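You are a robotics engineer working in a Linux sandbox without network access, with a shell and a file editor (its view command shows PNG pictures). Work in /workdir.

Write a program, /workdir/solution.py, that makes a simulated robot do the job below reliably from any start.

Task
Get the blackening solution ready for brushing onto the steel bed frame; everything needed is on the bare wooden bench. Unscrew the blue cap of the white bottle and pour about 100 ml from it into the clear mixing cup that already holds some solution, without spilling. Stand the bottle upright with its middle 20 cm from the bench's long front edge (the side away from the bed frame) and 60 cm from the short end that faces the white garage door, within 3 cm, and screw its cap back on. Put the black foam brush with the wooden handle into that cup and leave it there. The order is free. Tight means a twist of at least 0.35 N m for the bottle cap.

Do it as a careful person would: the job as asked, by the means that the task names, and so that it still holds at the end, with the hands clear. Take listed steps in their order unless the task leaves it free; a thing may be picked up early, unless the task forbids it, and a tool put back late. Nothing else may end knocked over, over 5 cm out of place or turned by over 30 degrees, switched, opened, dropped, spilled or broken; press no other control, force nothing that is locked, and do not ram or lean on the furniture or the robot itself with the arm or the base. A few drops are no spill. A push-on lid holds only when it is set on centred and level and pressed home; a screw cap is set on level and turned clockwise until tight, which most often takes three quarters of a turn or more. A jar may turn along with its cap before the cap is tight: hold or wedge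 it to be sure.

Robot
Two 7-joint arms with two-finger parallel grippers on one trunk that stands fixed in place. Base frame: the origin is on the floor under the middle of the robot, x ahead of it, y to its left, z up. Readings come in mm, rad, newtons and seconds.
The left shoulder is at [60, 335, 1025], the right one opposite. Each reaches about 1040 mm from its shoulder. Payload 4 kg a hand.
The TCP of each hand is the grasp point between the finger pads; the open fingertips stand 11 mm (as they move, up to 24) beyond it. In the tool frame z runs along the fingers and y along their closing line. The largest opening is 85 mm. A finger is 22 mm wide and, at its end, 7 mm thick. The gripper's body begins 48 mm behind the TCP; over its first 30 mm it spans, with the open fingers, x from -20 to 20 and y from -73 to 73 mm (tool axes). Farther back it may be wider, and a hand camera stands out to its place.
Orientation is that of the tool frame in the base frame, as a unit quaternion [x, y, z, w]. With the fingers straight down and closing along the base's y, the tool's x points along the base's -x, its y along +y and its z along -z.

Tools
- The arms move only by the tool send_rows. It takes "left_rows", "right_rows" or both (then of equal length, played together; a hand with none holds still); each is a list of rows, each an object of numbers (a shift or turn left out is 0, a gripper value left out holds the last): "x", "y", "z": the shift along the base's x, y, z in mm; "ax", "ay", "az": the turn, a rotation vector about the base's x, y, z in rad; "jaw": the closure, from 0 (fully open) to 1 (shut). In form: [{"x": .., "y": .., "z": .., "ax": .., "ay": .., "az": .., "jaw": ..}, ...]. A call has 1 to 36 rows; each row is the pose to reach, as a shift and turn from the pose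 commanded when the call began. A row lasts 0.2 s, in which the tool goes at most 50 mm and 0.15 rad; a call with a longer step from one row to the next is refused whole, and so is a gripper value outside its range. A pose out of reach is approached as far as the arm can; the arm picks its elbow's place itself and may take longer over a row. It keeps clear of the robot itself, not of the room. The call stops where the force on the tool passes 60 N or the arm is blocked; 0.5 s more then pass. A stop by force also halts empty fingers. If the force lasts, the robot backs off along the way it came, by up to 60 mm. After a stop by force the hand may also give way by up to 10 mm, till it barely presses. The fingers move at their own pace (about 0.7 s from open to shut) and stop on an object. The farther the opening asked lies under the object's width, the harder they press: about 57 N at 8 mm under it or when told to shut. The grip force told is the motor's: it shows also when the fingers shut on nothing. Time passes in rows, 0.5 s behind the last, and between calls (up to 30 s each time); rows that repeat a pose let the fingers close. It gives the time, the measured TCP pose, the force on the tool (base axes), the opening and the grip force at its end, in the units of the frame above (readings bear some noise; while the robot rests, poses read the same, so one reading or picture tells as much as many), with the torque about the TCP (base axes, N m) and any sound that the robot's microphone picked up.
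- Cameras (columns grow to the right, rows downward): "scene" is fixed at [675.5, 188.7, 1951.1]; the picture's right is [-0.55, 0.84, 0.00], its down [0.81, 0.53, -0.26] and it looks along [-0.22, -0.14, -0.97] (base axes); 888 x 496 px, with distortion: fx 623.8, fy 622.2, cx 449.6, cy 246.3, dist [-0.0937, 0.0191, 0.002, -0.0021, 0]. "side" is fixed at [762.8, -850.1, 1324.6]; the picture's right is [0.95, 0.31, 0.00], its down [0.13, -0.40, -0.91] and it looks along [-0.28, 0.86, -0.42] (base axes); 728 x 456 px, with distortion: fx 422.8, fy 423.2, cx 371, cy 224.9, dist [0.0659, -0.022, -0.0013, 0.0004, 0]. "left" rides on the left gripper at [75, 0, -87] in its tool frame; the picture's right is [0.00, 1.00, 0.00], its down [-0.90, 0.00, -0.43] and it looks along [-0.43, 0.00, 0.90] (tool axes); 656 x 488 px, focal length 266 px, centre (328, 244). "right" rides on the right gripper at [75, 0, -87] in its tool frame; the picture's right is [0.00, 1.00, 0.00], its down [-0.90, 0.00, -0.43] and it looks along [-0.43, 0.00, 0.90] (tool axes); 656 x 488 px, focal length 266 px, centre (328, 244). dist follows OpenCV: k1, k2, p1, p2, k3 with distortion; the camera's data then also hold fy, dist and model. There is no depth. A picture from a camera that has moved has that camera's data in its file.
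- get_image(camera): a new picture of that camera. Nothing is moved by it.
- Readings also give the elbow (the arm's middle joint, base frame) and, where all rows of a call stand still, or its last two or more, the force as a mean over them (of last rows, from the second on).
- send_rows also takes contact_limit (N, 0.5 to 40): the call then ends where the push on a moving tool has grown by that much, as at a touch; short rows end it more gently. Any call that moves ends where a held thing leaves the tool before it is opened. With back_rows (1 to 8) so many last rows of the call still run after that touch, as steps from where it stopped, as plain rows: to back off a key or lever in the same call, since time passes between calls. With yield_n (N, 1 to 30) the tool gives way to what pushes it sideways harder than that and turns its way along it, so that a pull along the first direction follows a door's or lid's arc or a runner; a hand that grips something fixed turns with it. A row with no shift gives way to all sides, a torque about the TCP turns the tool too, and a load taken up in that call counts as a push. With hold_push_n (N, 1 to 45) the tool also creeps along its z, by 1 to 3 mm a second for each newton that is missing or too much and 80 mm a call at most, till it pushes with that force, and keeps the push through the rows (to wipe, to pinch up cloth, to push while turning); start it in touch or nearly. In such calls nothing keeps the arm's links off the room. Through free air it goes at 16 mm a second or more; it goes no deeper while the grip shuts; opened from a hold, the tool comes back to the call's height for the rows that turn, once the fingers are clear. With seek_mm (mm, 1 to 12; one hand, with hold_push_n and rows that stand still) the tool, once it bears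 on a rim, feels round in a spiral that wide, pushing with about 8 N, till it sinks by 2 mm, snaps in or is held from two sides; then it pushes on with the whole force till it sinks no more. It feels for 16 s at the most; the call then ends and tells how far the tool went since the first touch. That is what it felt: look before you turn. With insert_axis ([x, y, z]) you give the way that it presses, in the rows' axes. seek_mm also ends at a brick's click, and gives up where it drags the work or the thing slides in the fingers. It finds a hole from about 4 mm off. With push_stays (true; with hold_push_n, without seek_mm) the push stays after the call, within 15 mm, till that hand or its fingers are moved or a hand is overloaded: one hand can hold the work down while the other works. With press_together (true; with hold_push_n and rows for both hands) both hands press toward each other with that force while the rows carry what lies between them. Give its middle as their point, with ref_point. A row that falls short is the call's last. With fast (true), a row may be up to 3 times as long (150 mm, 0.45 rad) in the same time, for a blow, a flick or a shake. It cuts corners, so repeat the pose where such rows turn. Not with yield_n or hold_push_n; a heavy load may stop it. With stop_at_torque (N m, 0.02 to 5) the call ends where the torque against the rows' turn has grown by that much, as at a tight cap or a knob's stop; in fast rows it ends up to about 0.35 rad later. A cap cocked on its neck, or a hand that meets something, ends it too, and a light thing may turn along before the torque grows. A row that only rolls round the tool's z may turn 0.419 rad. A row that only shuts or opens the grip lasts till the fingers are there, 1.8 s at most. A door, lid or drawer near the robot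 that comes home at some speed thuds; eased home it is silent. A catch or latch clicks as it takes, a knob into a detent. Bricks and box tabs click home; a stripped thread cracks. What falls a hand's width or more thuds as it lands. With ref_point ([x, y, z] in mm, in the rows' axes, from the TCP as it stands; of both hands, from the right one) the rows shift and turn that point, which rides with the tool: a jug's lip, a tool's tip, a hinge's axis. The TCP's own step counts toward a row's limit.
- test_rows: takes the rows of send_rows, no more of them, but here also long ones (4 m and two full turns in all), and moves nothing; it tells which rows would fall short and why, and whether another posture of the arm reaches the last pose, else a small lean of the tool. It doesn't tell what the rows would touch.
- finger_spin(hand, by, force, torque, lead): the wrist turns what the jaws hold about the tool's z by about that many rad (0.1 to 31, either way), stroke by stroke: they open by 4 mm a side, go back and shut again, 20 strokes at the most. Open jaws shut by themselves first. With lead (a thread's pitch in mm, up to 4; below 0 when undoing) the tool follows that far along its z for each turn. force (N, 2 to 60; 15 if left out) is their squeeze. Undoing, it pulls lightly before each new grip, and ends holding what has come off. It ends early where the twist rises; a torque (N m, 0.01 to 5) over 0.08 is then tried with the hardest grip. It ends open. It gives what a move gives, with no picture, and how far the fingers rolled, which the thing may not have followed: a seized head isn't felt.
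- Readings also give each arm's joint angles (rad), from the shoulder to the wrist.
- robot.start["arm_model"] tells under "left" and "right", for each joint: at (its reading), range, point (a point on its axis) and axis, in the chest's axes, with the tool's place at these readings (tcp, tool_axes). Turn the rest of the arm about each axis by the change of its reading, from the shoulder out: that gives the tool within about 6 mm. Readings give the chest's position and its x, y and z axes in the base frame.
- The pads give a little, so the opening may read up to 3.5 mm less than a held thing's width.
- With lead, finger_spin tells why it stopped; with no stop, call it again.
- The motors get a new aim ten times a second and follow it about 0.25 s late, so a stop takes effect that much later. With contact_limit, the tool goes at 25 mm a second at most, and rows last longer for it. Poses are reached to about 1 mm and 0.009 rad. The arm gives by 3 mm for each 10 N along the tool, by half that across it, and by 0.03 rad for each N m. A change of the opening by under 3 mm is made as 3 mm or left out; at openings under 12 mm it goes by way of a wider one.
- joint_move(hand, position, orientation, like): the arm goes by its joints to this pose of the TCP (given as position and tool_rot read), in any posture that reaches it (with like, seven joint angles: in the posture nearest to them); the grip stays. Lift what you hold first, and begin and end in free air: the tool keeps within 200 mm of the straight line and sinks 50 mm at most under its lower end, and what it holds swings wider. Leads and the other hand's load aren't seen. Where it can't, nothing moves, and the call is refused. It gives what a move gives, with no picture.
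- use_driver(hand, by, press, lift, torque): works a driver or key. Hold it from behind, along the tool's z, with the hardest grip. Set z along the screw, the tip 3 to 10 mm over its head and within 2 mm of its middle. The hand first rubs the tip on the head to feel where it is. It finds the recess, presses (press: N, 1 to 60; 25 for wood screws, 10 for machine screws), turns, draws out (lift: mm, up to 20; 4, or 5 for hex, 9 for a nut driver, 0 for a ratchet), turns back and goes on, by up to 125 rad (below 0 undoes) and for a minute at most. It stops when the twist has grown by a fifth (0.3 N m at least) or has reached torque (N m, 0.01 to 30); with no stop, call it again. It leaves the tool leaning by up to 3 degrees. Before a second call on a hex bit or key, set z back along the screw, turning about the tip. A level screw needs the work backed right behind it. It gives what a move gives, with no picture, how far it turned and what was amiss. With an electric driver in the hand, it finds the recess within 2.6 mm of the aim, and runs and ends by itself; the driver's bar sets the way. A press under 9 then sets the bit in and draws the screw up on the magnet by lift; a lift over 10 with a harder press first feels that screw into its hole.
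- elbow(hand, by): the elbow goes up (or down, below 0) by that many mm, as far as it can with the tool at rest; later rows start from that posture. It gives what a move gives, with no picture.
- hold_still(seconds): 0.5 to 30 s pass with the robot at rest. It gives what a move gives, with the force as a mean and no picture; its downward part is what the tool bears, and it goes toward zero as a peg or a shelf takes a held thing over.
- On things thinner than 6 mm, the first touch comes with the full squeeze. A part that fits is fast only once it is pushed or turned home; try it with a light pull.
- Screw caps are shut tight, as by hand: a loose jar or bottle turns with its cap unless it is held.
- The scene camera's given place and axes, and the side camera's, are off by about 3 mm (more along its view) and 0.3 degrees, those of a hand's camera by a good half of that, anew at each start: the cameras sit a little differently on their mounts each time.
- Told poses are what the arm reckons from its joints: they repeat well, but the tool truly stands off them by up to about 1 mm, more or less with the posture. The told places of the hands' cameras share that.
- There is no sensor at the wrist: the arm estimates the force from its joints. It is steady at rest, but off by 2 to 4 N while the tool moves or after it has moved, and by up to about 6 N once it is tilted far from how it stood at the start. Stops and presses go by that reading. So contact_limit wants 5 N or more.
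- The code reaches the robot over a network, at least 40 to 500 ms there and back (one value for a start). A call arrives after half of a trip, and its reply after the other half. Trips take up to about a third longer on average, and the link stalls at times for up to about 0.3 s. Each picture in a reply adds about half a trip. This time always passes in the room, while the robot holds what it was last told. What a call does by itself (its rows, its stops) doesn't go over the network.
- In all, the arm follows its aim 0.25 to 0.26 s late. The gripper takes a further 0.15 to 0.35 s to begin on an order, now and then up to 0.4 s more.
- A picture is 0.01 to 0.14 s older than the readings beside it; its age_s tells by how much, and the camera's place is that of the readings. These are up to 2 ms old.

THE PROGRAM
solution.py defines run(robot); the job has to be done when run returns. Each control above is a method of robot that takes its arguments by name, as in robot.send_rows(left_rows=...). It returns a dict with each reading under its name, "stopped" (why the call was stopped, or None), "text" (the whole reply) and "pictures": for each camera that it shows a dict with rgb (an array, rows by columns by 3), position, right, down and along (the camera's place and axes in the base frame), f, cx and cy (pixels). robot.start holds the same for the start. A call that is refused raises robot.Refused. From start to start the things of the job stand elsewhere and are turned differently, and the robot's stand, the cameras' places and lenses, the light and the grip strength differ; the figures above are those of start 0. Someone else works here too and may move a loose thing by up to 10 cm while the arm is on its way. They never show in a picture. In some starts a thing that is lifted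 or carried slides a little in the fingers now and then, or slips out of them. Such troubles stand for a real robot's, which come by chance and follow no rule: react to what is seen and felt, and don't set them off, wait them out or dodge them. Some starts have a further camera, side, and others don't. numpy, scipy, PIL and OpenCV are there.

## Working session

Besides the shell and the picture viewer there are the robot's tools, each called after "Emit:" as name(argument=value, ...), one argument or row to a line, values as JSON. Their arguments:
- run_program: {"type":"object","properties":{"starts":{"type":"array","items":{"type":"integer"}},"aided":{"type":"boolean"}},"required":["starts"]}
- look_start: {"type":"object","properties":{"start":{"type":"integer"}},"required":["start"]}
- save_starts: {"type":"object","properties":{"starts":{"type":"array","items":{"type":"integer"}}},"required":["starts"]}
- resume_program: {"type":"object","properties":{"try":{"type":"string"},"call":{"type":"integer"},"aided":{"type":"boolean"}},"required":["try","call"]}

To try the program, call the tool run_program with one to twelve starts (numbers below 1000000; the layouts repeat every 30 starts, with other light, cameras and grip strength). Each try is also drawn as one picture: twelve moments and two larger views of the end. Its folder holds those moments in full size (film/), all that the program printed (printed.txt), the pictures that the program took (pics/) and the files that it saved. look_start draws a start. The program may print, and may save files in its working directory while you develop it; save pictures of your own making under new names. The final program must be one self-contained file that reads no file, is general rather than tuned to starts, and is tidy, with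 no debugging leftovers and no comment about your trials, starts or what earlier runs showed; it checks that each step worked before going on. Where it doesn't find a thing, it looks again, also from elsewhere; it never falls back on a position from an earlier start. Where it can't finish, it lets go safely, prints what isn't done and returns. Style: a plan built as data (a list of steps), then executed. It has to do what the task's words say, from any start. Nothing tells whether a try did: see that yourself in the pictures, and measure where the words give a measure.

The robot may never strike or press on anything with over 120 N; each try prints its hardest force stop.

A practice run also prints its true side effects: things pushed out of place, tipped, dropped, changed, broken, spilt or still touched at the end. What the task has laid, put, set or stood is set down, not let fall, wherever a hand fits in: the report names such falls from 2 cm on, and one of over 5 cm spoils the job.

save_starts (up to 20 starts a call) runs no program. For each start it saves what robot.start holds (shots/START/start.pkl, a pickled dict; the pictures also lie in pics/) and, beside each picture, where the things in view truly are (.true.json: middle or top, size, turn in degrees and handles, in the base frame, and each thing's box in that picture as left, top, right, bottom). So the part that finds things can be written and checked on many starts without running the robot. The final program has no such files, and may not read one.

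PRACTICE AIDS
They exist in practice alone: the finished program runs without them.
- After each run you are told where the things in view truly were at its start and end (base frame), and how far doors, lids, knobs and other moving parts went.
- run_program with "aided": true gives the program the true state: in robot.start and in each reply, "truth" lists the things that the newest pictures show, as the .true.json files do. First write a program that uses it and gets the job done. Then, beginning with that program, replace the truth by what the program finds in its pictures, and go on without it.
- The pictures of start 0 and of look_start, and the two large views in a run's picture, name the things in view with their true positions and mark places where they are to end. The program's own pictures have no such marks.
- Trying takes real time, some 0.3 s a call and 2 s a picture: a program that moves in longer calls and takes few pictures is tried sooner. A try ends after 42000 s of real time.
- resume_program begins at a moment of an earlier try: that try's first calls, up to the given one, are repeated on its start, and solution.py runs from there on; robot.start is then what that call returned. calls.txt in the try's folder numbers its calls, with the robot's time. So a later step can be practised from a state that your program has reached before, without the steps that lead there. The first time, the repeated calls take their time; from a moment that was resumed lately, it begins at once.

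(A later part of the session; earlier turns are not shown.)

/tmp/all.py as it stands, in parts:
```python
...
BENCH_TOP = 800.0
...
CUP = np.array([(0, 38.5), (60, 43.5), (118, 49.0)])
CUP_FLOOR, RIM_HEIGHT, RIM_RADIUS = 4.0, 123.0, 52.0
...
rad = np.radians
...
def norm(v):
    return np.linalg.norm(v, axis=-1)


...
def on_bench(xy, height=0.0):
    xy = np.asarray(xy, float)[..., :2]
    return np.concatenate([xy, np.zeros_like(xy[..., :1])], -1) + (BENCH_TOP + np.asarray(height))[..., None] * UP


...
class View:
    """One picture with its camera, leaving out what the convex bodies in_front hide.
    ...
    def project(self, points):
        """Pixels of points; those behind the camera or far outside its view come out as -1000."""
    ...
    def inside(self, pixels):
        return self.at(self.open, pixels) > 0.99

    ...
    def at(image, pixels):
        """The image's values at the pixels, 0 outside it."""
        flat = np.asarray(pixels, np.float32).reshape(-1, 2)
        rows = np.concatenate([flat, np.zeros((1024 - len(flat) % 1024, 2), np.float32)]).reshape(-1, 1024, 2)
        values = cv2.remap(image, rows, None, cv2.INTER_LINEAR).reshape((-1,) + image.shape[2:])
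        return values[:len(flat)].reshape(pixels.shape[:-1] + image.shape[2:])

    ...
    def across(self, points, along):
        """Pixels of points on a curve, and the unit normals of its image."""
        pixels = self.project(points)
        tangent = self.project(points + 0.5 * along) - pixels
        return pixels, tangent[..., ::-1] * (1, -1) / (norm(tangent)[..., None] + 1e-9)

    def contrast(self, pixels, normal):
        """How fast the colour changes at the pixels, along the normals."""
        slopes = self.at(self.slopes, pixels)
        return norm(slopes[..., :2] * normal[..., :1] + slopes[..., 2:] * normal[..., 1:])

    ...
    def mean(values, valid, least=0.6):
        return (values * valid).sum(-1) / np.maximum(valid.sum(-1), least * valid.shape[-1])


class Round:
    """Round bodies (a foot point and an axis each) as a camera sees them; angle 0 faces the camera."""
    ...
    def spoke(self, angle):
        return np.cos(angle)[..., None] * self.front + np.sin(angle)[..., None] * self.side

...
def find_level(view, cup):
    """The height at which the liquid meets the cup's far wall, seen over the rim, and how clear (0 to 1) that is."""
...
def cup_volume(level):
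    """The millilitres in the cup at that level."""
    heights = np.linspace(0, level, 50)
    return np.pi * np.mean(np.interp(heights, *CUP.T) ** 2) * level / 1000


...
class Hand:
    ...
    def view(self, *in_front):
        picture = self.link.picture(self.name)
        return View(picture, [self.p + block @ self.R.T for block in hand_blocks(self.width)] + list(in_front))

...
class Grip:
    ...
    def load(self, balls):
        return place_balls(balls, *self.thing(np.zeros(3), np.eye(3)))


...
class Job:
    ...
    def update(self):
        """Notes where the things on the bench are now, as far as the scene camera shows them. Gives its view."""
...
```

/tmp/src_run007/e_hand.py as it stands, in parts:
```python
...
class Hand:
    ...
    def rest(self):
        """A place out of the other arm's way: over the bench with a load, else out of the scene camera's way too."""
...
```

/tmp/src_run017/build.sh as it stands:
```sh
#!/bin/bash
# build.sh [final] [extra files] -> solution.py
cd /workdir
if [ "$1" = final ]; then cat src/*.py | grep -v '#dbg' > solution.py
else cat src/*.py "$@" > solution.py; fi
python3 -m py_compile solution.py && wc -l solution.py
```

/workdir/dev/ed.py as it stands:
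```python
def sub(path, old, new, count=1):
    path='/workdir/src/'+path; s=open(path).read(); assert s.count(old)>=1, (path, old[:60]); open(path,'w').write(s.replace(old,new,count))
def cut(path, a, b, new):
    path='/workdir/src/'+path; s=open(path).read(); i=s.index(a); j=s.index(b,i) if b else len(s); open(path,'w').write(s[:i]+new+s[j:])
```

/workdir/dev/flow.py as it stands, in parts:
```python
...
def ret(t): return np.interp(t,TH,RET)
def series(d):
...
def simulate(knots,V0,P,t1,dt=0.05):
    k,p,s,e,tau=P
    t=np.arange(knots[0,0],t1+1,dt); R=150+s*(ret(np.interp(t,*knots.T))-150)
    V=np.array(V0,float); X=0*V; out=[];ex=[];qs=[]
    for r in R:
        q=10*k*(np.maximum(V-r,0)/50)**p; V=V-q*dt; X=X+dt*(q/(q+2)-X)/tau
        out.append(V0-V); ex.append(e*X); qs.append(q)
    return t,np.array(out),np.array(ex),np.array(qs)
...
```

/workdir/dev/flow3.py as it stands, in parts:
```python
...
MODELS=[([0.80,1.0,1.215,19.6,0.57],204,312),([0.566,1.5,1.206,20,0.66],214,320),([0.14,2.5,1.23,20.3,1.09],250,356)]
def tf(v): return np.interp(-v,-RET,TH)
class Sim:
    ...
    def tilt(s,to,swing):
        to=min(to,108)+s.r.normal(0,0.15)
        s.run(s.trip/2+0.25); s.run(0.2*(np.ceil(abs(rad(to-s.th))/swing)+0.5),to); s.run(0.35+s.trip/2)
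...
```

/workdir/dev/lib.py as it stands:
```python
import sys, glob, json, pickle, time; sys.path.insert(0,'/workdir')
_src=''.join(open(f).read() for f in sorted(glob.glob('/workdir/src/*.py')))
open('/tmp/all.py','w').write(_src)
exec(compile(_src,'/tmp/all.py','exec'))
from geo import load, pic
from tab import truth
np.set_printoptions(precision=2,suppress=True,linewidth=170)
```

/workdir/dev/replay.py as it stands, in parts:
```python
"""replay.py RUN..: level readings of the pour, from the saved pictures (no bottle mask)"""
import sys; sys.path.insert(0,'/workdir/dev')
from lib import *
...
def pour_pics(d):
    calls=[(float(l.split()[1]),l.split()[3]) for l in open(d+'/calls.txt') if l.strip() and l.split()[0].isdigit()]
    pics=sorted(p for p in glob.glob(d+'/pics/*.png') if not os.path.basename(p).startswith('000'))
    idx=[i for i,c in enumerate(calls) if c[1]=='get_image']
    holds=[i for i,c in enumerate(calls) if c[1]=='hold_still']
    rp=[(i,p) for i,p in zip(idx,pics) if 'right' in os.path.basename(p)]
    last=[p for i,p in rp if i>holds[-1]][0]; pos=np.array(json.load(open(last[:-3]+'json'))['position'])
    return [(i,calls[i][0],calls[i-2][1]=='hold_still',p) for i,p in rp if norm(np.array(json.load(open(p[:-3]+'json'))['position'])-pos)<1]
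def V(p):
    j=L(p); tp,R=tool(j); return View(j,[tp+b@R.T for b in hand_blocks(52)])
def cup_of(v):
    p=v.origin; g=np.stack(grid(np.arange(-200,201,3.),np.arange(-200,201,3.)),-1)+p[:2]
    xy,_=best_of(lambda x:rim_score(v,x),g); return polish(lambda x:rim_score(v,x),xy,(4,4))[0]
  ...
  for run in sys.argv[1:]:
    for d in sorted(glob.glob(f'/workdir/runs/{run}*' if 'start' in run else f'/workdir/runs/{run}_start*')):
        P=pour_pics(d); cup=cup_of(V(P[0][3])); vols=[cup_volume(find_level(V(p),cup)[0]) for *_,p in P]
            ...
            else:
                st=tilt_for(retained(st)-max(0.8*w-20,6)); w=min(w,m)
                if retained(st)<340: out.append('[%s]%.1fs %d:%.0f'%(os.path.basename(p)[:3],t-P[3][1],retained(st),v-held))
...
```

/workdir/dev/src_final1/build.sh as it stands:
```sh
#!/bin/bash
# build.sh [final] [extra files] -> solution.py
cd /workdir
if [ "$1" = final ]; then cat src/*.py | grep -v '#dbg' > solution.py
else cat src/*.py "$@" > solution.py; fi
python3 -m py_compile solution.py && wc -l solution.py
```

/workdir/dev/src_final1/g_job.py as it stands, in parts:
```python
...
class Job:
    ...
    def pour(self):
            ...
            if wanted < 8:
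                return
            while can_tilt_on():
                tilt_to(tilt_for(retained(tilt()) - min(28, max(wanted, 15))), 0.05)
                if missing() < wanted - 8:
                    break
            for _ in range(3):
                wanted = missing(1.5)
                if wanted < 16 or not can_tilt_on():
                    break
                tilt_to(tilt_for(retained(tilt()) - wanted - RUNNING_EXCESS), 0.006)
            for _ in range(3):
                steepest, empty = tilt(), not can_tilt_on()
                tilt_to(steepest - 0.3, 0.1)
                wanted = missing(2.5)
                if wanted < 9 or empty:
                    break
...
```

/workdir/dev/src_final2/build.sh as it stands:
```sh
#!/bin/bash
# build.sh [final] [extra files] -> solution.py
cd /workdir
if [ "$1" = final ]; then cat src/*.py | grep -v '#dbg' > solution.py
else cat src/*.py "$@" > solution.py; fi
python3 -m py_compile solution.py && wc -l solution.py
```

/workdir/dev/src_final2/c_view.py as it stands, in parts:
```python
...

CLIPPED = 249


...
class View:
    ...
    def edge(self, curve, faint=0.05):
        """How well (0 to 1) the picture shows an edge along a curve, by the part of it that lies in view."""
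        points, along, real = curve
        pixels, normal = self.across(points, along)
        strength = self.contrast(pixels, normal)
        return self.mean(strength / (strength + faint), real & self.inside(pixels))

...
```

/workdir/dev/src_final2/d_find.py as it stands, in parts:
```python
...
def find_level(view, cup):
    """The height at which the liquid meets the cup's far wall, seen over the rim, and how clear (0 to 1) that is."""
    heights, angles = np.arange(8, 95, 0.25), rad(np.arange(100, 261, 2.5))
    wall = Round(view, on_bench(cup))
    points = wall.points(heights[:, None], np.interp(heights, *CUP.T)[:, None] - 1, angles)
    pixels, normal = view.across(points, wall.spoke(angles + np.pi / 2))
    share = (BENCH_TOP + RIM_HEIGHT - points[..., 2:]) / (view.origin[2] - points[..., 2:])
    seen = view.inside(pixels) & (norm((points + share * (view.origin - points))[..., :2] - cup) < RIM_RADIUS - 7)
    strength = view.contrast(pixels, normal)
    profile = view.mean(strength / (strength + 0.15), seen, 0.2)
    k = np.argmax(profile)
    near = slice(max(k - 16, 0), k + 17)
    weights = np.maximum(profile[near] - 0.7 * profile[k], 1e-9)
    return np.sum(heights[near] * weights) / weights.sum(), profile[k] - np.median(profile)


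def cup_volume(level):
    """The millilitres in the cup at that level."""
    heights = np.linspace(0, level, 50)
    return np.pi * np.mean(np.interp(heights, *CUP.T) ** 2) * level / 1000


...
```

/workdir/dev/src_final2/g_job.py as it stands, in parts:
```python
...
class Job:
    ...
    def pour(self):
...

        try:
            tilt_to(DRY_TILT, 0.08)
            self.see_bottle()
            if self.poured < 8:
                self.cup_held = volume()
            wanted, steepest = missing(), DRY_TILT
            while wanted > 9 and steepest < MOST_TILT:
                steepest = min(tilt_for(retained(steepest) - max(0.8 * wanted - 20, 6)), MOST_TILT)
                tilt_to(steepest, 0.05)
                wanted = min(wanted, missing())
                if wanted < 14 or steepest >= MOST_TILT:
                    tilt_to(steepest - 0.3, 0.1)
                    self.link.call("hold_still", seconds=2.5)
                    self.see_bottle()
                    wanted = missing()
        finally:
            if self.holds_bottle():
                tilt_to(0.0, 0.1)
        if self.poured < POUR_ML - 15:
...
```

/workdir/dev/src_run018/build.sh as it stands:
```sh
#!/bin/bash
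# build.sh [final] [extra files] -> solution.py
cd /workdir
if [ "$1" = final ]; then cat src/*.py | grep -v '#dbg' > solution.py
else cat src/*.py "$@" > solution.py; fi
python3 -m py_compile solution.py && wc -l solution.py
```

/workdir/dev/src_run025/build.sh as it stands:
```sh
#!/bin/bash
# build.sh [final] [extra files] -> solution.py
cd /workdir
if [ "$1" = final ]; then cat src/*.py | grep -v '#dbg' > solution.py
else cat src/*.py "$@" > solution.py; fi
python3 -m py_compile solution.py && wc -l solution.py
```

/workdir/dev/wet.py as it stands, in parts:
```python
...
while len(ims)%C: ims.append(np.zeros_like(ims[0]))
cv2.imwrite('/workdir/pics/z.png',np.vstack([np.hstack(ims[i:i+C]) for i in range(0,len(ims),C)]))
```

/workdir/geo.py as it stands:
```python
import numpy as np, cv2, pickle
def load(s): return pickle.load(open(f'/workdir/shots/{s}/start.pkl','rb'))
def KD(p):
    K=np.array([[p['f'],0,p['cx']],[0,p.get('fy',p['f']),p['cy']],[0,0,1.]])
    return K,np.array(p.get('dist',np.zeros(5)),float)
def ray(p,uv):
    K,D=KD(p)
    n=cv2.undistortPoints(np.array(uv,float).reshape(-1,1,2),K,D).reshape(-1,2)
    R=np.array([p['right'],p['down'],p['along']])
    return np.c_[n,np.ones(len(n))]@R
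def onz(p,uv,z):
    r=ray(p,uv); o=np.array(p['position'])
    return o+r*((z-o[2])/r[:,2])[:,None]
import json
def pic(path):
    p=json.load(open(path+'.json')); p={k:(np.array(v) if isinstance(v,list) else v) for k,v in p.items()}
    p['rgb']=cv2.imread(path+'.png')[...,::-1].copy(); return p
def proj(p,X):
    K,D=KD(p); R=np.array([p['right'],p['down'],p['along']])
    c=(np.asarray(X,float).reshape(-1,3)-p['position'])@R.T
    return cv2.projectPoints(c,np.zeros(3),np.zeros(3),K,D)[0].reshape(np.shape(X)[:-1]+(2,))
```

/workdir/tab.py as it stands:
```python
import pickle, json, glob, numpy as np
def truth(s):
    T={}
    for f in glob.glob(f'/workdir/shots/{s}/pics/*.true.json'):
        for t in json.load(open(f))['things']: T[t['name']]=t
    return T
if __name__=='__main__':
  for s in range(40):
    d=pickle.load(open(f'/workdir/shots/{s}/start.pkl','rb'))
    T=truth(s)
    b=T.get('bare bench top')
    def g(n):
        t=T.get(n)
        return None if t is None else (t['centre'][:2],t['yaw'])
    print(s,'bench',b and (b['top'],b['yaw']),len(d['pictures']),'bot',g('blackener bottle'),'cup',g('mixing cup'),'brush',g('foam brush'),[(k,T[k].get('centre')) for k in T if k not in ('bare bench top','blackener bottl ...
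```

```bash
cd /workdir && cat > dev/levelpics.py <<'EOF'
"""levelpics.py RUNDIR NUM..: crops of the cup with the level profile"""
import sys; sys.path.insert(0,'/workdir/dev')
from replay import *
def profile(view,cup):
    heights, angles = np.arange(8, 95, 0.25), rad(np.arange(100, 261, 2.5))
    wall = Round(view, on_bench(cup))
    points = wall.points(heights[:, None], np.interp(heights, *CUP.T)[:, None] - 1, angles)
    pixels, normal = view.across(points, wall.spoke(angles + np.pi / 2))
    share = (BENCH_TOP + RIM_HEIGHT - points[..., 2:]) / (view.origin[2] - points[..., 2:])
    seen = view.inside(pixels) & (norm((points + share * (view.origin - points))[..., :2] - cup) < RIM_RADIUS - 7)
    s = view.contrast(pixels, normal)
    return heights,view.mean(s / (s + 0.15), seen, 0.2),pixels,seen
rows=[]
for a in sys.argv[1:]:
    run,nums=a.split(':'); d='/workdir/runs/'+run; P=pour_pics(d); cup=cup_of(V(P[0][3])); ims=[]
    for n in nums.split(','):
        p=d+'/pics/%03d_right.png'%int(n); v=V(p); h,pr,px,seen=profile(v,cup); lv=find_level(v,cup)[0]
        c=v.project(on_bench(cup,80)).astype(int); H=85; S=2.3
        im=cv2.getRectSubPix(cv2.imread(p),(2*H,2*H),tuple(map(float,c))); im=cv2.resize(im,None,fx=S,fy=S,interpolation=cv2.INTER_CUBIC)
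        k=np.argmin(abs(h-lv))
        for q in px[k][seen[k]][::4]: cv2.circle(im,tuple(((q-c+H)*S).astype(int)),1,(0,0,255),-1)
        g=np.full((120,im.shape[1],3),255,np.uint8); x=((h-8)/60*im.shape[1]); cv2.polylines(g,[np.c_[x,118-pr*170].astype(np.int32)],False,(0,0,0))
        for t in range(10,70,10): cv2.putText(g,str(t),(int((t-8)/60*im.shape[1])-8,116),0,0.35,(255,0,0))
        cv2.putText(im,'%s %s %.1f'%(run[9:],n,lv),(4,18),0,0.6,(0,255,255),2); ims.append(np.vstack([im,g]))
    rows.append(np.hstack(ims))
W=max(r.shape[1] for r in rows); cv2.imwrite('/workdir/pics/z.png',np.vstack([np.pad(r,((0,0),(0,W-r.shape[1]),(0,0))) for r in rows]))
EOF
ls runs/030_start249/pics | grep png | sed -n '30,48p' | tr '\n' ' '; python3 dev/levelpics.py 030_start249:76,79,81,83,87 030_start240:74,76,78,81,83
```

```text
072_right.png 074_right.png 076_right.png 079_right.png 081_right.png 083_right.png 087_left.png 088_right.png 090_left.png 091_scene.png 092_left.png 093_scene.png 099_left.png 104_left.png 107_left.png 108_scene.png 111_right.png 114_right.png 118_right.png Traceback (most recent call last):
  File "/workdir/dev/levelpics.py", line 17, in <module>
    p=d+'/pics/%03d_right.png'%int(n); v=V(p); h,pr,px,seen=profile(v,cup); lv=find_level(v,cup)[0]
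                                         ~^^^
  File "/workdir/dev/replay.py", line 19, in V
    j=L(p); tp,R=tool(j); return View(j,[tp+b@R.T for b in hand_blocks(52)])
  File "/workdir/dev/replay.py", line 6, in L
    j=json.load(open(p[:-3]+'json')); j['rgb']=cv2.imread(p)[...,::-1].copy(); return j
                ~~~~^^^^^^^^^^^^^^^
FileNotFoundError: [Errno 2] No such file or directory: '/workdir/runs/030_start249/pics/087_right.json'
```

View /workdir/pics/z.png

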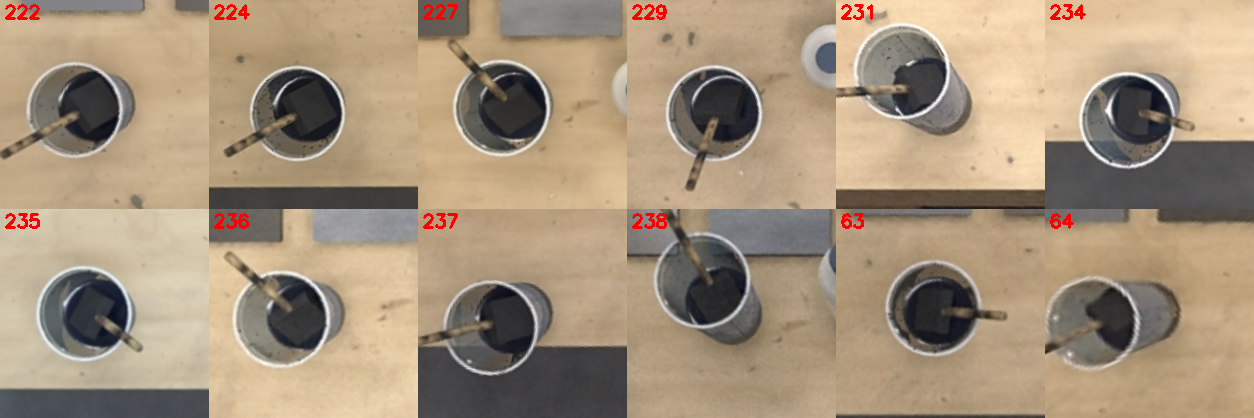

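```bash
cd /workdir && python3 dev/levelpics.py 030_start249:76,79,81,83,88 030_start240:74,76,78,81,83
```

```text
(no output)
```

View /workdir/pics/z.png

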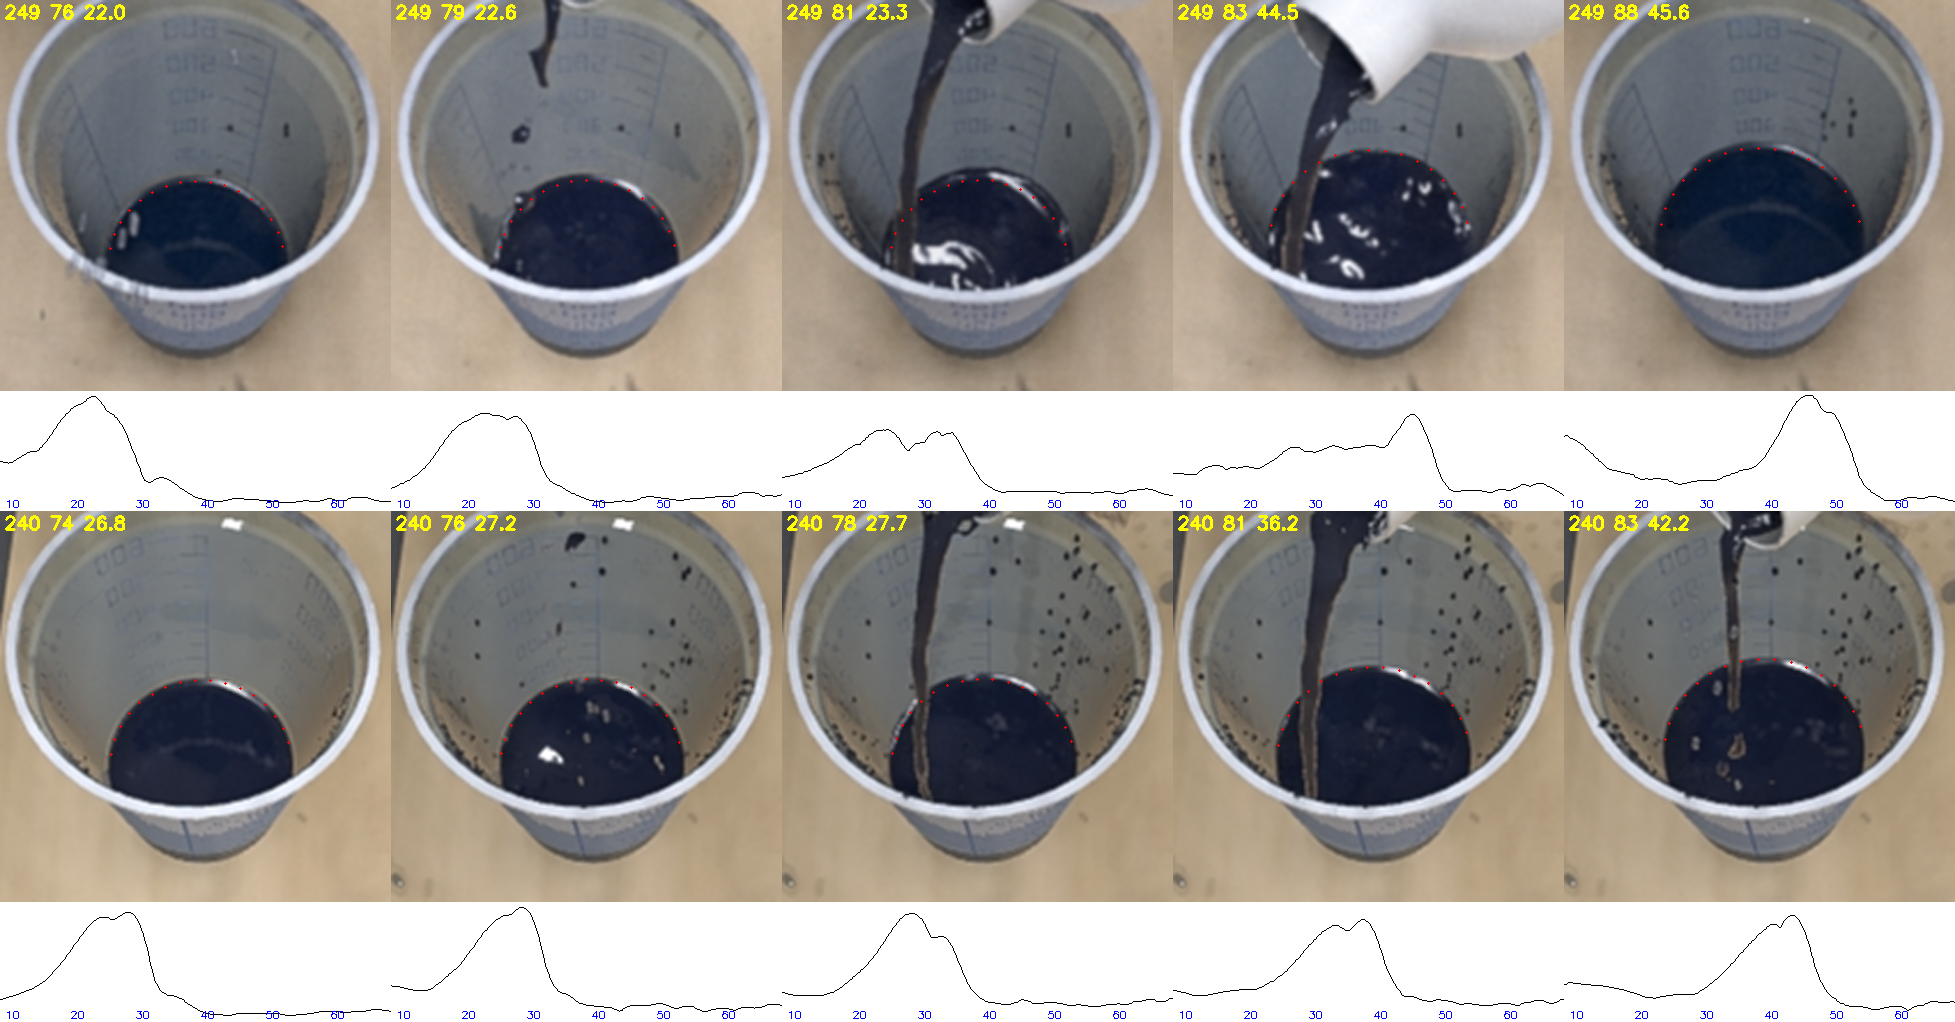

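```bash
cd /workdir && cat > dev/prof.py <<'EOF'
"""prof.py RUN..: caches the unwrapped far wall of each pour picture -> /tmp/prof_RUN.pkl"""
import sys; sys.path.insert(0,'/workdir/dev')
from replay import *
def unwrap(view,cup):
    heights, angles = np.arange(8, 95, 0.25), rad(np.arange(100, 261, 2.5))
    wall = Round(view, on_bench(cup))
    points = wall.points(heights[:, None], np.interp(heights, *CUP.T)[:, None] - 1, angles)
    pixels, normal = view.across(points, wall.spoke(angles + np.pi / 2))
    share = (BENCH_TOP + RIM_HEIGHT - points[..., 2:]) / (view.origin[2] - points[..., 2:])
    seen = view.inside(pixels) & (norm((points + share * (view.origin - points))[..., :2] - cup) < RIM_RADIUS - 7)
    return dict(s=view.contrast(pixels, normal).astype(np.float32),seen=seen,tone=view.at(view.tone,pixels),warm=view.at(view.warmth,pixels),old=find_level(view,cup)[0])
for run in sys.argv[1:]:
    out={}
    for d in sorted(glob.glob(f'/workdir/runs/{run}_start*')):
        try: P=pour_pics(d)
        except Exception as e: print(d,e); continue
        cup=cup_of(V(P[0][3])); out[os.path.basename(d)]=[dict(unwrap(V(p),cup),t=t,rest=rest,pic=p) for i,t,rest,p in P]
    pickle.dump(out,open(f'/tmp/prof_{run}.pkl','wb'))
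EOF
(python3 dev/prof.py 017 023 025 027 &) ; python3 dev/prof.py 028 029 030; sleep 25; ls -la /tmp/prof_*; pgrep -f prof.py
```

```text
-rw-r--r-- 1 agent agent 63575083 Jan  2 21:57 /tmp/prof_017.pkl
-rw-r--r-- 1 agent agent 62103504 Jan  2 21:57 /tmp/prof_023.pkl
-rw-r--r-- 1 agent agent 63280756 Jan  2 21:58 /tmp/prof_025.pkl
-rw-r--r-- 1 agent agent 59749047 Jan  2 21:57 /tmp/prof_028.pkl
-rw-r--r-- 1 agent agent 47681570 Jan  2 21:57 /tmp/prof_029.pkl
-rw-r--r-- 1 agent agent 45032647 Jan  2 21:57 /tmp/prof_030.pkl
21256
```

```bash
cd /workdir && sleep 20; cat > dev/lv1.py <<'EOF'
import sys; sys.path.insert(0,'/workdir/dev')
from lib import *
H=np.arange(8,95,0.25)
D={}
for r in ('017','023','025','027','028','029','030'): D.update(pickle.load(open(f'/tmp/prof_{r}.pkl','rb')))
def old(u): return u['old']
def flank(frac=0.5,faint=0.15,off=5.0):
    def f(u):
        pr=View.mean(u['s']/(u['s']+faint),u['seen'],0.2); k=np.argmax(pr); base=np.median(pr); th=base+frac*(pr[k]-base)
        j=k+np.argmax(pr[k:]<th)
        return H[j-1]+0.25*(pr[j-1]-th)/(pr[j-1]-pr[j])-off
    return f
def series_of(name,f):
    v=np.array([cup_volume(f(u)) for u in D[name]]); return v-v[1]
if __name__=='__main__':
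    fs=[old,flank(0.5),flank(0.35,off=6)]
    for name in D:
        if name[:3] not in sys.argv[1:]: continue
        S=[series_of(name,f) for f in fs]; k=max(np.argmax(S[1]>4)-1,0)
        print(name[9:],end='')
        for s in S: print('\t',' '.join(('(%d)' if u['rest'] else '%d')%round(x) for x,u in zip(s[k:],D[name][k:])),end='   ||')
        print()
EOF
python3 dev/lv1.py 029 030
```

```text
222	 0 6 18 51 82 105 (107) 109   ||	 0 5 16 48 80 102 (104) 105   ||	 0 5 16 49 81 102 (104) 105   ||
224	 0 20 30 58 86 106 (96) 95   ||	 0 9 19 45 72 93 (91) 93   ||	 -1 8 18 44 72 93 (91) 92   ||
227	 -2 4 26 79 106 (117) 116   ||	 -1 9 37 78 109 (113) 112   ||	 -1 8 35 78 106 (112) 112   ||
229	 -3 -3 13 34 103 (96) 95   ||	 -1 11 22 53 86 (94) 87   ||	 -2 9 20 51 83 (92) 88   ||
231	 -1 7 24 70 104 (101) 101   ||	 0 12 30 59 92 (99) 100   ||	 0 10 28 57 90 (99) 99   ||
234	 -2 21 23 44 67 89 104 (89) 119 (100) 100   ||	 -1 10 12 31 54 75 90 (86) 104 (93) 94   ||	 -1 8 10 29 51 72 88 (88) 101 (95) 96   ||
235	 -1 10 30 75 100 (102) 102   ||	 0 9 35 72 89 (98) 96   ||	 -1 10 35 71 88 (96) 95   ||
236	 -1 6 16 76 89 113 (108) 107   ||	 1 9 21 68 86 107 (104) 104   ||	 1 7 20 66 84 105 (103) 103   ||
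237	 -1 10 26 61 93 (90) 112 (105) 105   ||	 0 8 22 51 84 (87) 102 (100) 100   ||	 0 7 22 50 83 (87) 100 (99) 99   ||
238	 -1 -1 38 56 92 (104) 105   ||	 1 11 36 65 99 (100) 101   ||	 1 9 34 63 96 (101) 101   ||
63	 0 6 25 48 74 104 (97) 96   ||	 0 5 16 45 71 94 (96) 94   ||	 -1 4 15 44 71 93 (95) 94   ||
64	 0 7 14 46 71 88 104 (104) 104   ||	 0 6 11 34 63 87 98 (99) 99   ||	 0 4 10 33 63 86 97 (99) 99   ||
239	 -1 16 25 55 78 101 (105)   ||	 0 6 24 51 73 97 (101)   ||	 0 5 24 51 74 96 (101)   ||
240	 -1 17 19 22 67 100 (94)   ||	 -1 7 9 27 56 88 (91)   ||	 -2 5 7 26 55 86 (90)   ||
241	 -1 0 18 49 75 95 (111)   ||	 -1 5 16 52 74 101 (110)   ||	 -1 4 15 56 74 102 (110)   ||
242	 -1 18 27 49 50 85 93 (95)   ||	 -1 9 16 36 50 71 88 (93)   ||	 -1 8 15 34 49 69 87 (94)   ||
243	 1 17 44 73 90 (89) 111 (101)   ||	 0 6 35 62 79 (86) 97 (98)   ||	 0 5 35 62 79 (87) 97 (98)   ||
244	 1 5 12 39 80 106 (118)   ||	 0 4 10 42 80 105 (114)   ||	 0 7 9 45 82 107 (114)   ||
245	 0 7 29 58 87 (93)   ||	 0 8 32 56 84 (93)   ||	 0 7 32 55 83 (94)   ||
246	 -1 7 13 66 80 110 (106)   ||	 -1 5 11 52 71 100 (101)   ||	 -1 4 10 51 70 99 (100)   ||
247	 -1 -1 45 74 97 (80) 111 (91)   ||	 0 8 31 61 84 (80) 94 (89)   ||	 1 6 30 61 83 (82) 92 (92)   ||
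248	 -1 11 18 48 80 102 (99)   ||	 -1 6 12 43 75 93 (99)   ||	 -1 6 12 43 75 93 (98)   ||
249	 -1 3 6 120 (126)   ||	 -3 9 41 101 (122)   ||	 -4 7 40 98 (120)   ||
250	 -1 12 43 85 101 (105)   ||	 -1 12 41 72 96 (97)   ||	 0 11 39 70 94 (97)   ||
```

```bash
cd /workdir/dev && cat > flow8.py <<'EOF'
import sys; sys.path.insert(0,'/workdir/dev')
from flow import *
import lv1
f=lv1.flank(0.5)
DD=[]
for run in ('017','023','025','029'):
    for d in sorted(glob.glob(f'/workdir/runs/{run}_start*')):
        name=os.path.basename(d); kn,ob=series(d); s=lv1.series_of(name,f)[3:]; so=lv1.series_of(name,lv1.old)[3:]
        if len(s)<len(ob) or np.abs(so[:len(ob)]-ob[:,1]).max()>25: print('skip',name,len(s),len(ob)); continue
        ob[:,1]=s[:len(ob)]; DD.append((name,kn,ob))
Vs=np.arange(130,480,2.0)
def fit(P,out=None,show=False):
    res=[]
    for name,kn,ob in DD:
        t,po,ex,q=simulate(kn,Vs,P,ob[-1,0],0.1); i=np.searchsorted(t,ob[:,0]-0.15)
        pred=po[i]+ex[i]*(1-ob[:,2:]); w=np.where(ob[:,2]>0,2,1)[:,None]
        r=(pred-ob[:,1:2])*w; c=(r**2).sum(0); b=np.clip(np.argmin(c),1,len(c)-2)
        fr=0.5*(c[b-1]-c[b+1])/(c[b-1]-2*c[b]+c[b+1]); m=ob[:,1]>3; res+=list((r[:,b]+fr*(r[:,b+1]-r[:,b-1])/2)[m])
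        if out is not None: out.append(Vs[b])
        if show and name[:3]=='029': print(name,'V0 %.0f'%Vs[b],' '.join('%d/%d'%(o,p_) for o,p_ in zip(ob[m,1],pred[m,b])),'| qmax %.0f'%q[:,b].max())
    return np.array(res)
for p,k0 in ((1.0,0.7),(1.5,0.5),(2.5,0.2)):
    s=least_squares(lambda x:fit([np.exp(x[0]),p,*x[1:]]),[np.log(k0),1.1,8,1.0],diff_step=0.03,bounds=([-9,0.5,-10,0.15],[3,1.6,30,9]),max_nfev=12)
    P=[np.exp(s.x[0]),p,*s.x[1:]]; V=[]; r=fit(P,V,p==1.5)
    print('P',[round(float(x),4) for x in P],'rms %.1f'%np.sqrt(np.mean(r**2)),'V0',min(V),max(V),flush=True)
EOF
timeout 570 python3 flow8.py
```

```text
P [1.2587, 1.0, 0.9661, 9.3579, 0.1647] rms 3.9 V0 198.0 290.0
029_start222 V0 280 4/6 15/22 47/51 79/78 102/102 103/104 | qmax 20
029_start224 V0 282 8/6 19/21 45/46 72/70 93/90 91/92 | qmax 19
029_start227 V0 216 8/17 36/43 78/78 109/106 113/110 | qmax 29
029_start229 V0 284 11/6 21/22 53/51 86/81 93/94 | qmax 26
029_start231 V0 262 12/13 30/34 58/66 91/93 99/95 | qmax 30
029_start234 V0 268 9/4 11/12 30/30 53/52 75/72 90/87 85/86 | qmax 21
029_start235 V0 270 9/14 34/37 71/69 89/93 97/95 | qmax 29
029_start236 V0 296 8/9 21/27 67/58 85/86 107/105 103/105 | qmax 27
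029_start237 V0 246 7/10 22/29 51/56 83/82 87/86 | qmax 25
029_start238 V0 258 11/11 36/32 65/66 99/94 99/99 | qmax 28
029_start63 V0 282 4/7 16/21 44/44 71/69 93/91 95/94 | qmax 21
029_start64 V0 270 5/1 11/15 34/38 63/62 87/82 98/99 99/99 | qmax 24
P [0.9989, 1.5, 0.9733, 9.555, 0.15] rms 3.5 V0 208.0 296.0
P [0.3226, 2.5, 1.0076, 10.1822, 0.15] rms 3.3 V0 234.0 322.0
```

```bash
cd /workdir/dev && cat > flow9.py <<'EOF'
import sys; sys.path.insert(0,'/workdir/dev')
import flow3
from flow3 import *
MODELS[:]=[([1.2587,1.0,0.966,9.4,0.16],198,290),([1.0,1.5,0.973,9.6,0.15],208,296),([0.3226,2.5,1.008,10.2,0.15],234,322)]
class S2(Sim):
    def read(s,wait=0,see=True):
        if wait: s.run(wait+s.trip+(s.trip+1.2)*see)
        s.run(s.trip/2); v=s.V0-s.V-0.15*s.q+s.e*s.X+s.r.normal(0,1.5+2.8*min(1,3*s.X)); s.run(s.trip/2+0.15)
        return 100-v
def ctl(g,b,least,stop,again,cap=99):
    def f(s):
        w=100; base=s.th; s.first=None
        while w>again and base<108:
            base=min(tf(ret(base)-min(cap,max(g*w-b,least))),108); s.tilt(base,0.05); w=min(w,s.read())
            if w<stop or base>=108:
                s.tilt(base-17,0.1); w=s.read(2.5)
                if s.first is None: s.first=s.V0-s.V
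                else: s.tops+=1
    return f
def ev(a,N=60):
    S=[S2(i+1000*m+int(e+100)*7919,m,e) for m in range(3) for i in range(N) for e in (-30,15)]
    for s in S: ctl(*a)(s)
    v=np.array([s.V0-s.V for s in S]); c=np.array([s.cling for s in S]); f=np.array([s.first for s in S]); n=np.array([s.tops for s in S]); t=n>0
    print('%-30s first %3.0f±%4.1f final %3.0f±%4.1f [%3.0f %3.0f] >115 %4.1f%% | top %2.0f%% x%.1f -> %3.0f±%2.0f | cling %4.1f p95 %4.1f | q %.0f'%(a,f.mean(),f.std(),v.mean(),v.std(),v.min(),v.max(),100*np.mean(v>115),100*t.mean(),n[t].mean(),v[t].mean(),v[t].std(),c.mean(),np.percentile(c,95),np.mean([s.qmax for s in S])),flush=True)
if __name__=='__main__':
  for a in [(0.8,20,6,14,9),(0.8,20,6,18,9),(0.8,20,6,22,9),(0.7,20,6,14,9),(0.7,20,6,18,9),(0.7,15,6,18,9),(0.6,12,6,14,9),(0.6,12,6,18,9),(0.6,15,6,14,9),(0.6,15,4,16,9),(0.8,28,6,14,9),(0.8,28,4,16,9),(0.8,20,6,18,9,45),(0.8,24,6,16,9,48),(0.5,8,6,16,9)]: ev(a)
EOF
timeout 570 python3 flow9.py
```

```text
(0.8, 20, 6, 14, 9)            first  95± 6.7 final  99± 4.6 [ 90 119] >115  0.3% | top 29% x1.0 -> 101± 3 | cling  3.7 p95  9.0 | q 22
(0.8, 20, 6, 18, 9)            first  92± 7.1 final  98± 4.3 [ 90 110] >115  0.0% | top 46% x1.0 -> 100± 4 | cling  3.7 p95  9.0 | q 22
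(0.8, 20, 6, 22, 9)            first  89± 7.2 final  98± 4.3 [ 90 109] >115  0.0% | top 59% x1.1 -> 100± 4 | cling  3.7 p95  9.0 | q 22
(0.7, 20, 6, 14, 9)            first  91± 5.8 final  97± 3.6 [ 89 107] >115  0.0% | top 49% x1.1 ->  98± 3 | cling  4.8 p95 14.9 | q 18
(0.7, 20, 6, 18, 9)            first  89± 5.9 final  97± 3.5 [ 89 106] >115  0.0% | top 66% x1.1 ->  98± 3 | cling  4.8 p95 14.9 | q 18
(0.7, 15, 6, 18, 9)            first  92± 6.5 final  98± 4.3 [ 88 110] >115  0.0% | top 44% x1.0 -> 100± 3 | cling  4.1 p95  9.7 | q 21
(0.6, 12, 6, 14, 9)            first  92± 6.3 final  98± 3.9 [ 88 109] >115  0.0% | top 42% x1.0 ->  99± 3 | cling  4.9 p95 11.9 | q 19
(0.6, 12, 6, 18, 9)            first  90± 6.2 final  97± 3.8 [ 88 107] >115  0.0% | top 57% x1.1 ->  98± 3 | cling  4.9 p95 11.9 | q 19
(0.6, 15, 6, 14, 9)            first  91± 5.7 final  96± 3.5 [ 88 117] >115  0.3% | top 50% x1.1 ->  97± 3 | cling  5.5 p95 17.1 | q 17
(0.6, 15, 4, 16, 9)            first  89± 5.5 final  96± 3.1 [ 87 105] >115  0.0% | top 63% x1.1 ->  96± 3 | cling  5.7 p95 18.8 | q 17
(0.8, 28, 6, 14, 9)            first  91± 5.8 final  96± 3.5 [ 88 108] >115  0.0% | top 51% x1.1 ->  97± 3 | cling  4.9 p95 14.9 | q 18
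(0.8, 28, 4, 16, 9)            first  88± 5.5 final  95± 3.1 [ 86 104] >115  0.0% | top 67% x1.2 ->  96± 3 | cling  5.1 p95 16.3 | q 18
(0.8, 20, 6, 18, 9, 45)        first  92± 6.5 final  99± 4.3 [ 89 113] >115  0.0% | top 48% x1.0 -> 100± 3 | cling  4.6 p95 10.4 | q 21
(0.8, 24, 6, 16, 9, 48)        first  91± 5.9 final  97± 3.9 [ 88 110] >115  0.0% | top 51% x1.1 ->  99± 3 | cling  4.7 p95 12.4 | q 20
(0.5, 8, 6, 16, 9)             first  90± 6.1 final  97± 3.7 [ 89 113] >115  0.0% | top 56% x1.1 ->  98± 3 | cling  5.7 p95 17.0 | q 17
```

```bash
cd /workdir/dev && cat > lv2.py <<'EOF'
import sys; sys.path.insert(0,'/workdir/dev')
from lv1 import *
for label,f in (('old',old),('f.5',flank(0.5)),('f.6',flank(0.6,off=4.5)),('f.4',flank(0.4,off=5.5)),('f.5 faint .08',flank(0.5,0.08,5.5))):
    dry=[];rest=[];drop=[];offs=[];last=[];two=[]
    for name in D:
        s=series_of(name,f); so=series_of(name,old); r=np.array([u['rest'] for u in D[name]])
        k=np.argmax(series_of(name,flank(0.5))>4.5)
        dry.append((np.abs(s[:k]).max(),name)); j=np.flatnonzero(r)[-1]; rest.append((s[j]-so[j],name)); offs.append(f(D[name][1])-old(D[name][1]))
        fl=s[k:j][~r[k:j]] if name[:3] in ('029','030') else s[k:j-1]
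        drop.append((-np.diff(fl).min(initial=0),name))
        if name[:3] in ('029','030'): last.append(s[j]-s[j-1])
        if j+1<len(s): two.append(s[j+1]-s[j])
    rr=np.array([x for x,_ in rest])
    print(label,'| dry',[(round(x),n[9:]) for x,n in sorted(dry)[-3:]],'| rest-old %.1f±%.1f'%(rr.mean(),rr.std()),[(round(x),n[9:]) for x,n in sorted(rest)[:2]+sorted(rest)[-2:]],'| drop',[(round(x),n[9:]) for x,n in sorted(drop)[-4:]],'| off %.1f±%.1f'%(np.mean(offs),np.std(offs)),'| last %.1f±%.1f'%(np.mean(last),np.std(last)),'| later %.1f±%.1f'%(np.mean(two),np.std(two)))
EOF
python3 lv2.py
```

```text
Traceback (most recent call last):
  File "/workdir/dev/lv2.py", line 8, in <module>
    dry.append((np.abs(s[:k]).max(),name)); j=np.flatnonzero(r)[-1]; rest.append((s[j]-so[j],name)); offs.append(f(D[name][1])-old(D[name][1]))
                ~~~~~~~~~~~~~~~~~^^
ValueError: zero-size array to reduction operation maximum which has no identity
```

```bash
cd /workdir/dev && sed -i 's/k=np.argmax(series_of(name,flank(0.5))>4.5)/k=2+np.argmax(series_of(name,flank(0.5))[2:]>3.5)/' lv2.py && python3 lv2.py
```

```text
old | dry [(4, '86'), (4, '226'), (5, '91')] | rest-old 0.0±0.0 [(0, '60'), (0, '61'), (0, '249'), (0, '250')] | drop [(6, '223'), (7, '221'), (8, '60'), (13, '62')] | off 0.0±0.0 | last -0.9±9.0 | later -0.1±1.2
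f.5 | dry [(2, '229'), (4, '249'), (5, '91')] | rest-old -3.0±1.5 [(-7, '250'), (-7, '84'), (0, '72'), (0, '228')] | drop [(0, '248'), (0, '249'), (0, '250'), (4, '221')] | off 1.2±0.5 | last 3.2±5.9 | later -0.1±1.5
f.6 | dry [(3, '236'), (3, '249'), (5, '91')] | rest-old -3.1±2.0 [(-11, '91'), (-9, '60'), (-1, '248'), (0, '228')] | drop [(0, '248'), (0, '249'), (0, '250'), (5, '221')] | off 1.0±0.5 | last 1.8±6.4 | later -0.1±2.1
f.4 | dry [(2, '160'), (5, '249'), (5, '91')] | rest-old -3.1±1.6 [(-7, '250'), (-7, '84'), (0, '245'), (1, '228')] | drop [(0, '250'), (0, '72'), (3, '221'), (5, '87')] | off 1.3±0.6 | last 4.1±5.6 | later 0.1±1.2
f.5 faint .08 | dry [(2, '219'), (4, '91'), (4, '249')] | rest-old -3.2±1.6 [(-8, '250'), (-8, '84'), (0, '72'), (1, '228')] | drop [(0, '250'), (0, '72'), (0, '65'), (3, '221')] | off 1.2±0.6 | last 4.1±5.8 | later 0.1±1.4
```

```bash
cd /workdir && python3 - <<'EOF'
import sys; sys.path.insert(0,'dev')
from ed import *
sub('d_find.py','''    """The height at which the liquid meets the cup's far wall, seen over the rim, and how clear (0 to 1) that is."""
    heights, angles = np.arange(8, 95, 0.25),''','''    """The height at which the liquid meets the cup's far wall, seen over the rim, and how clear (0 to 1) that is.

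    Lamps glint on the liquid next to the wall, so it is measured from the upper side of the blurred edge.
    """
    heights, angles = np.arange(8, 95, 0.2),''')
cut('d_find.py','    k = np.argmax(profile)\n','\n\ndef cup_volume','''    profile -= np.median(profile)
    peak = np.argmax(profile)
    top = peak + np.argmax(profile[peak:] < profile[peak] / 2)
    return heights[top] - EDGE_BLUR / norm(np.gradient(pixels, heights, axis=0)[top]).mean(), profile[peak]
''')
sub('c_view.py','CLIPPED = 249\n','CLIPPED = 249      # the brightness from which a pixel\'s colour is lost\nEDGE_BLUR = 2.7    # over so many pixels to either side an edge shows\n')
sub('g_job.py','max(0.8 * wanted - 20, 6)','max(0.7 * wanted - 15, 6)')
sub('g_job.py','if wanted < 14 or','if wanted < 16 or')
EOF
cat > dev/lv3.py <<'EOF'
import sys; sys.path.insert(0,'/workdir/dev')
from replay import *
import lv1
off=[];rest=[];clear=[];T=[]
for name in list(lv1.D)[::2]+['030_start249']:
    U=lv1.D[name]; cup=cup_of(V(U[0]['pic'])); j=max(i for i,u in enumerate(U) if u['rest'])
    va,vb=V(U[1]['pic']),V(U[j]['pic']); t=time.process_time(); a=find_level(va,cup); T.append(time.process_time()-t); b=find_level(vb,cup)
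    off.append(a[0]-U[1]['old']); clear.append(min(a[1],b[1])); rest.append(cup_volume(b[0])-cup_volume(a[0])-cup_volume(U[j]['old'])+cup_volume(U[1]['old']))
print('off %.2f±%.2f rest-old %.1f±%.1f clear min %.2f time %.3f'%(np.mean(off),np.std(off),np.mean(rest),np.std(rest),min(clear),np.mean(T)))
print([round(cup_volume(find_level(V(u['pic']),cup)[0])-cup_volume(a[0])) for u in U])
EOF
python3 dev/lv3.py
```

```text
off 1.33±0.43 rest-old 0.9±1.4 clear min 0.46 time 0.007
[-2, 0, 0, -2, -3, -3, -3, -2, 10, 43, 105, 126]
```

```bash
cd /workdir && src/build.sh final && cp solution.py dev/solution_final3.py && rm -rf dev/src_final3 && cp -r src dev/src_final3; sed -i 's/max(0.8\*w-20,6)/max(0.7*w-15,6)/' dev/replay.py; sed -n '/^def find_level/,/^def cup_volume/p' solution.py; grep -n -B2 -A2 "^CLIPPED" solution.py
```

```text
2233 solution.py
def find_level(view, cup):
    """The height at which the liquid meets the cup's far wall, seen over the rim, and how clear (0 to 1) that is.

    Lamps glint on the liquid next to the wall, so it is measured from the upper side of the blurred edge.
    """
    heights, angles = np.arange(8, 95, 0.2), rad(np.arange(100, 261, 2.5))
    wall = Round(view, on_bench(cup))
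    points = wall.points(heights[:, None], np.interp(heights, *CUP.T)[:, None] - 1, angles)
    pixels, normal = view.across(points, wall.spoke(angles + np.pi / 2))
    share = (BENCH_TOP + RIM_HEIGHT - points[..., 2:]) / (view.origin[2] - points[..., 2:])
    seen = view.inside(pixels) & (norm((points + share * (view.origin - points))[..., :2] - cup) < RIM_RADIUS - 7)
    strength = view.contrast(pixels, normal)
    profile = view.mean(strength / (strength + 0.15), seen, 0.2)
    profile -= np.median(profile)
    peak = np.argmax(profile)
    top = peak + np.argmax(profile[peak:] < profile[peak] / 2)
    return heights[top] - EDGE_BLUR / norm(np.gradient(pixels, heights, axis=0)[top]).mean(), profile[peak]


def cup_volume(level):
273-# ---------------------------------------------------------------- seeing
274-
275:CLIPPED = 249      # the brightness from which a pixel's colour is lost
276-EDGE_BLUR = 2.7    # over so many pixels to either side an edge shows
277-
```

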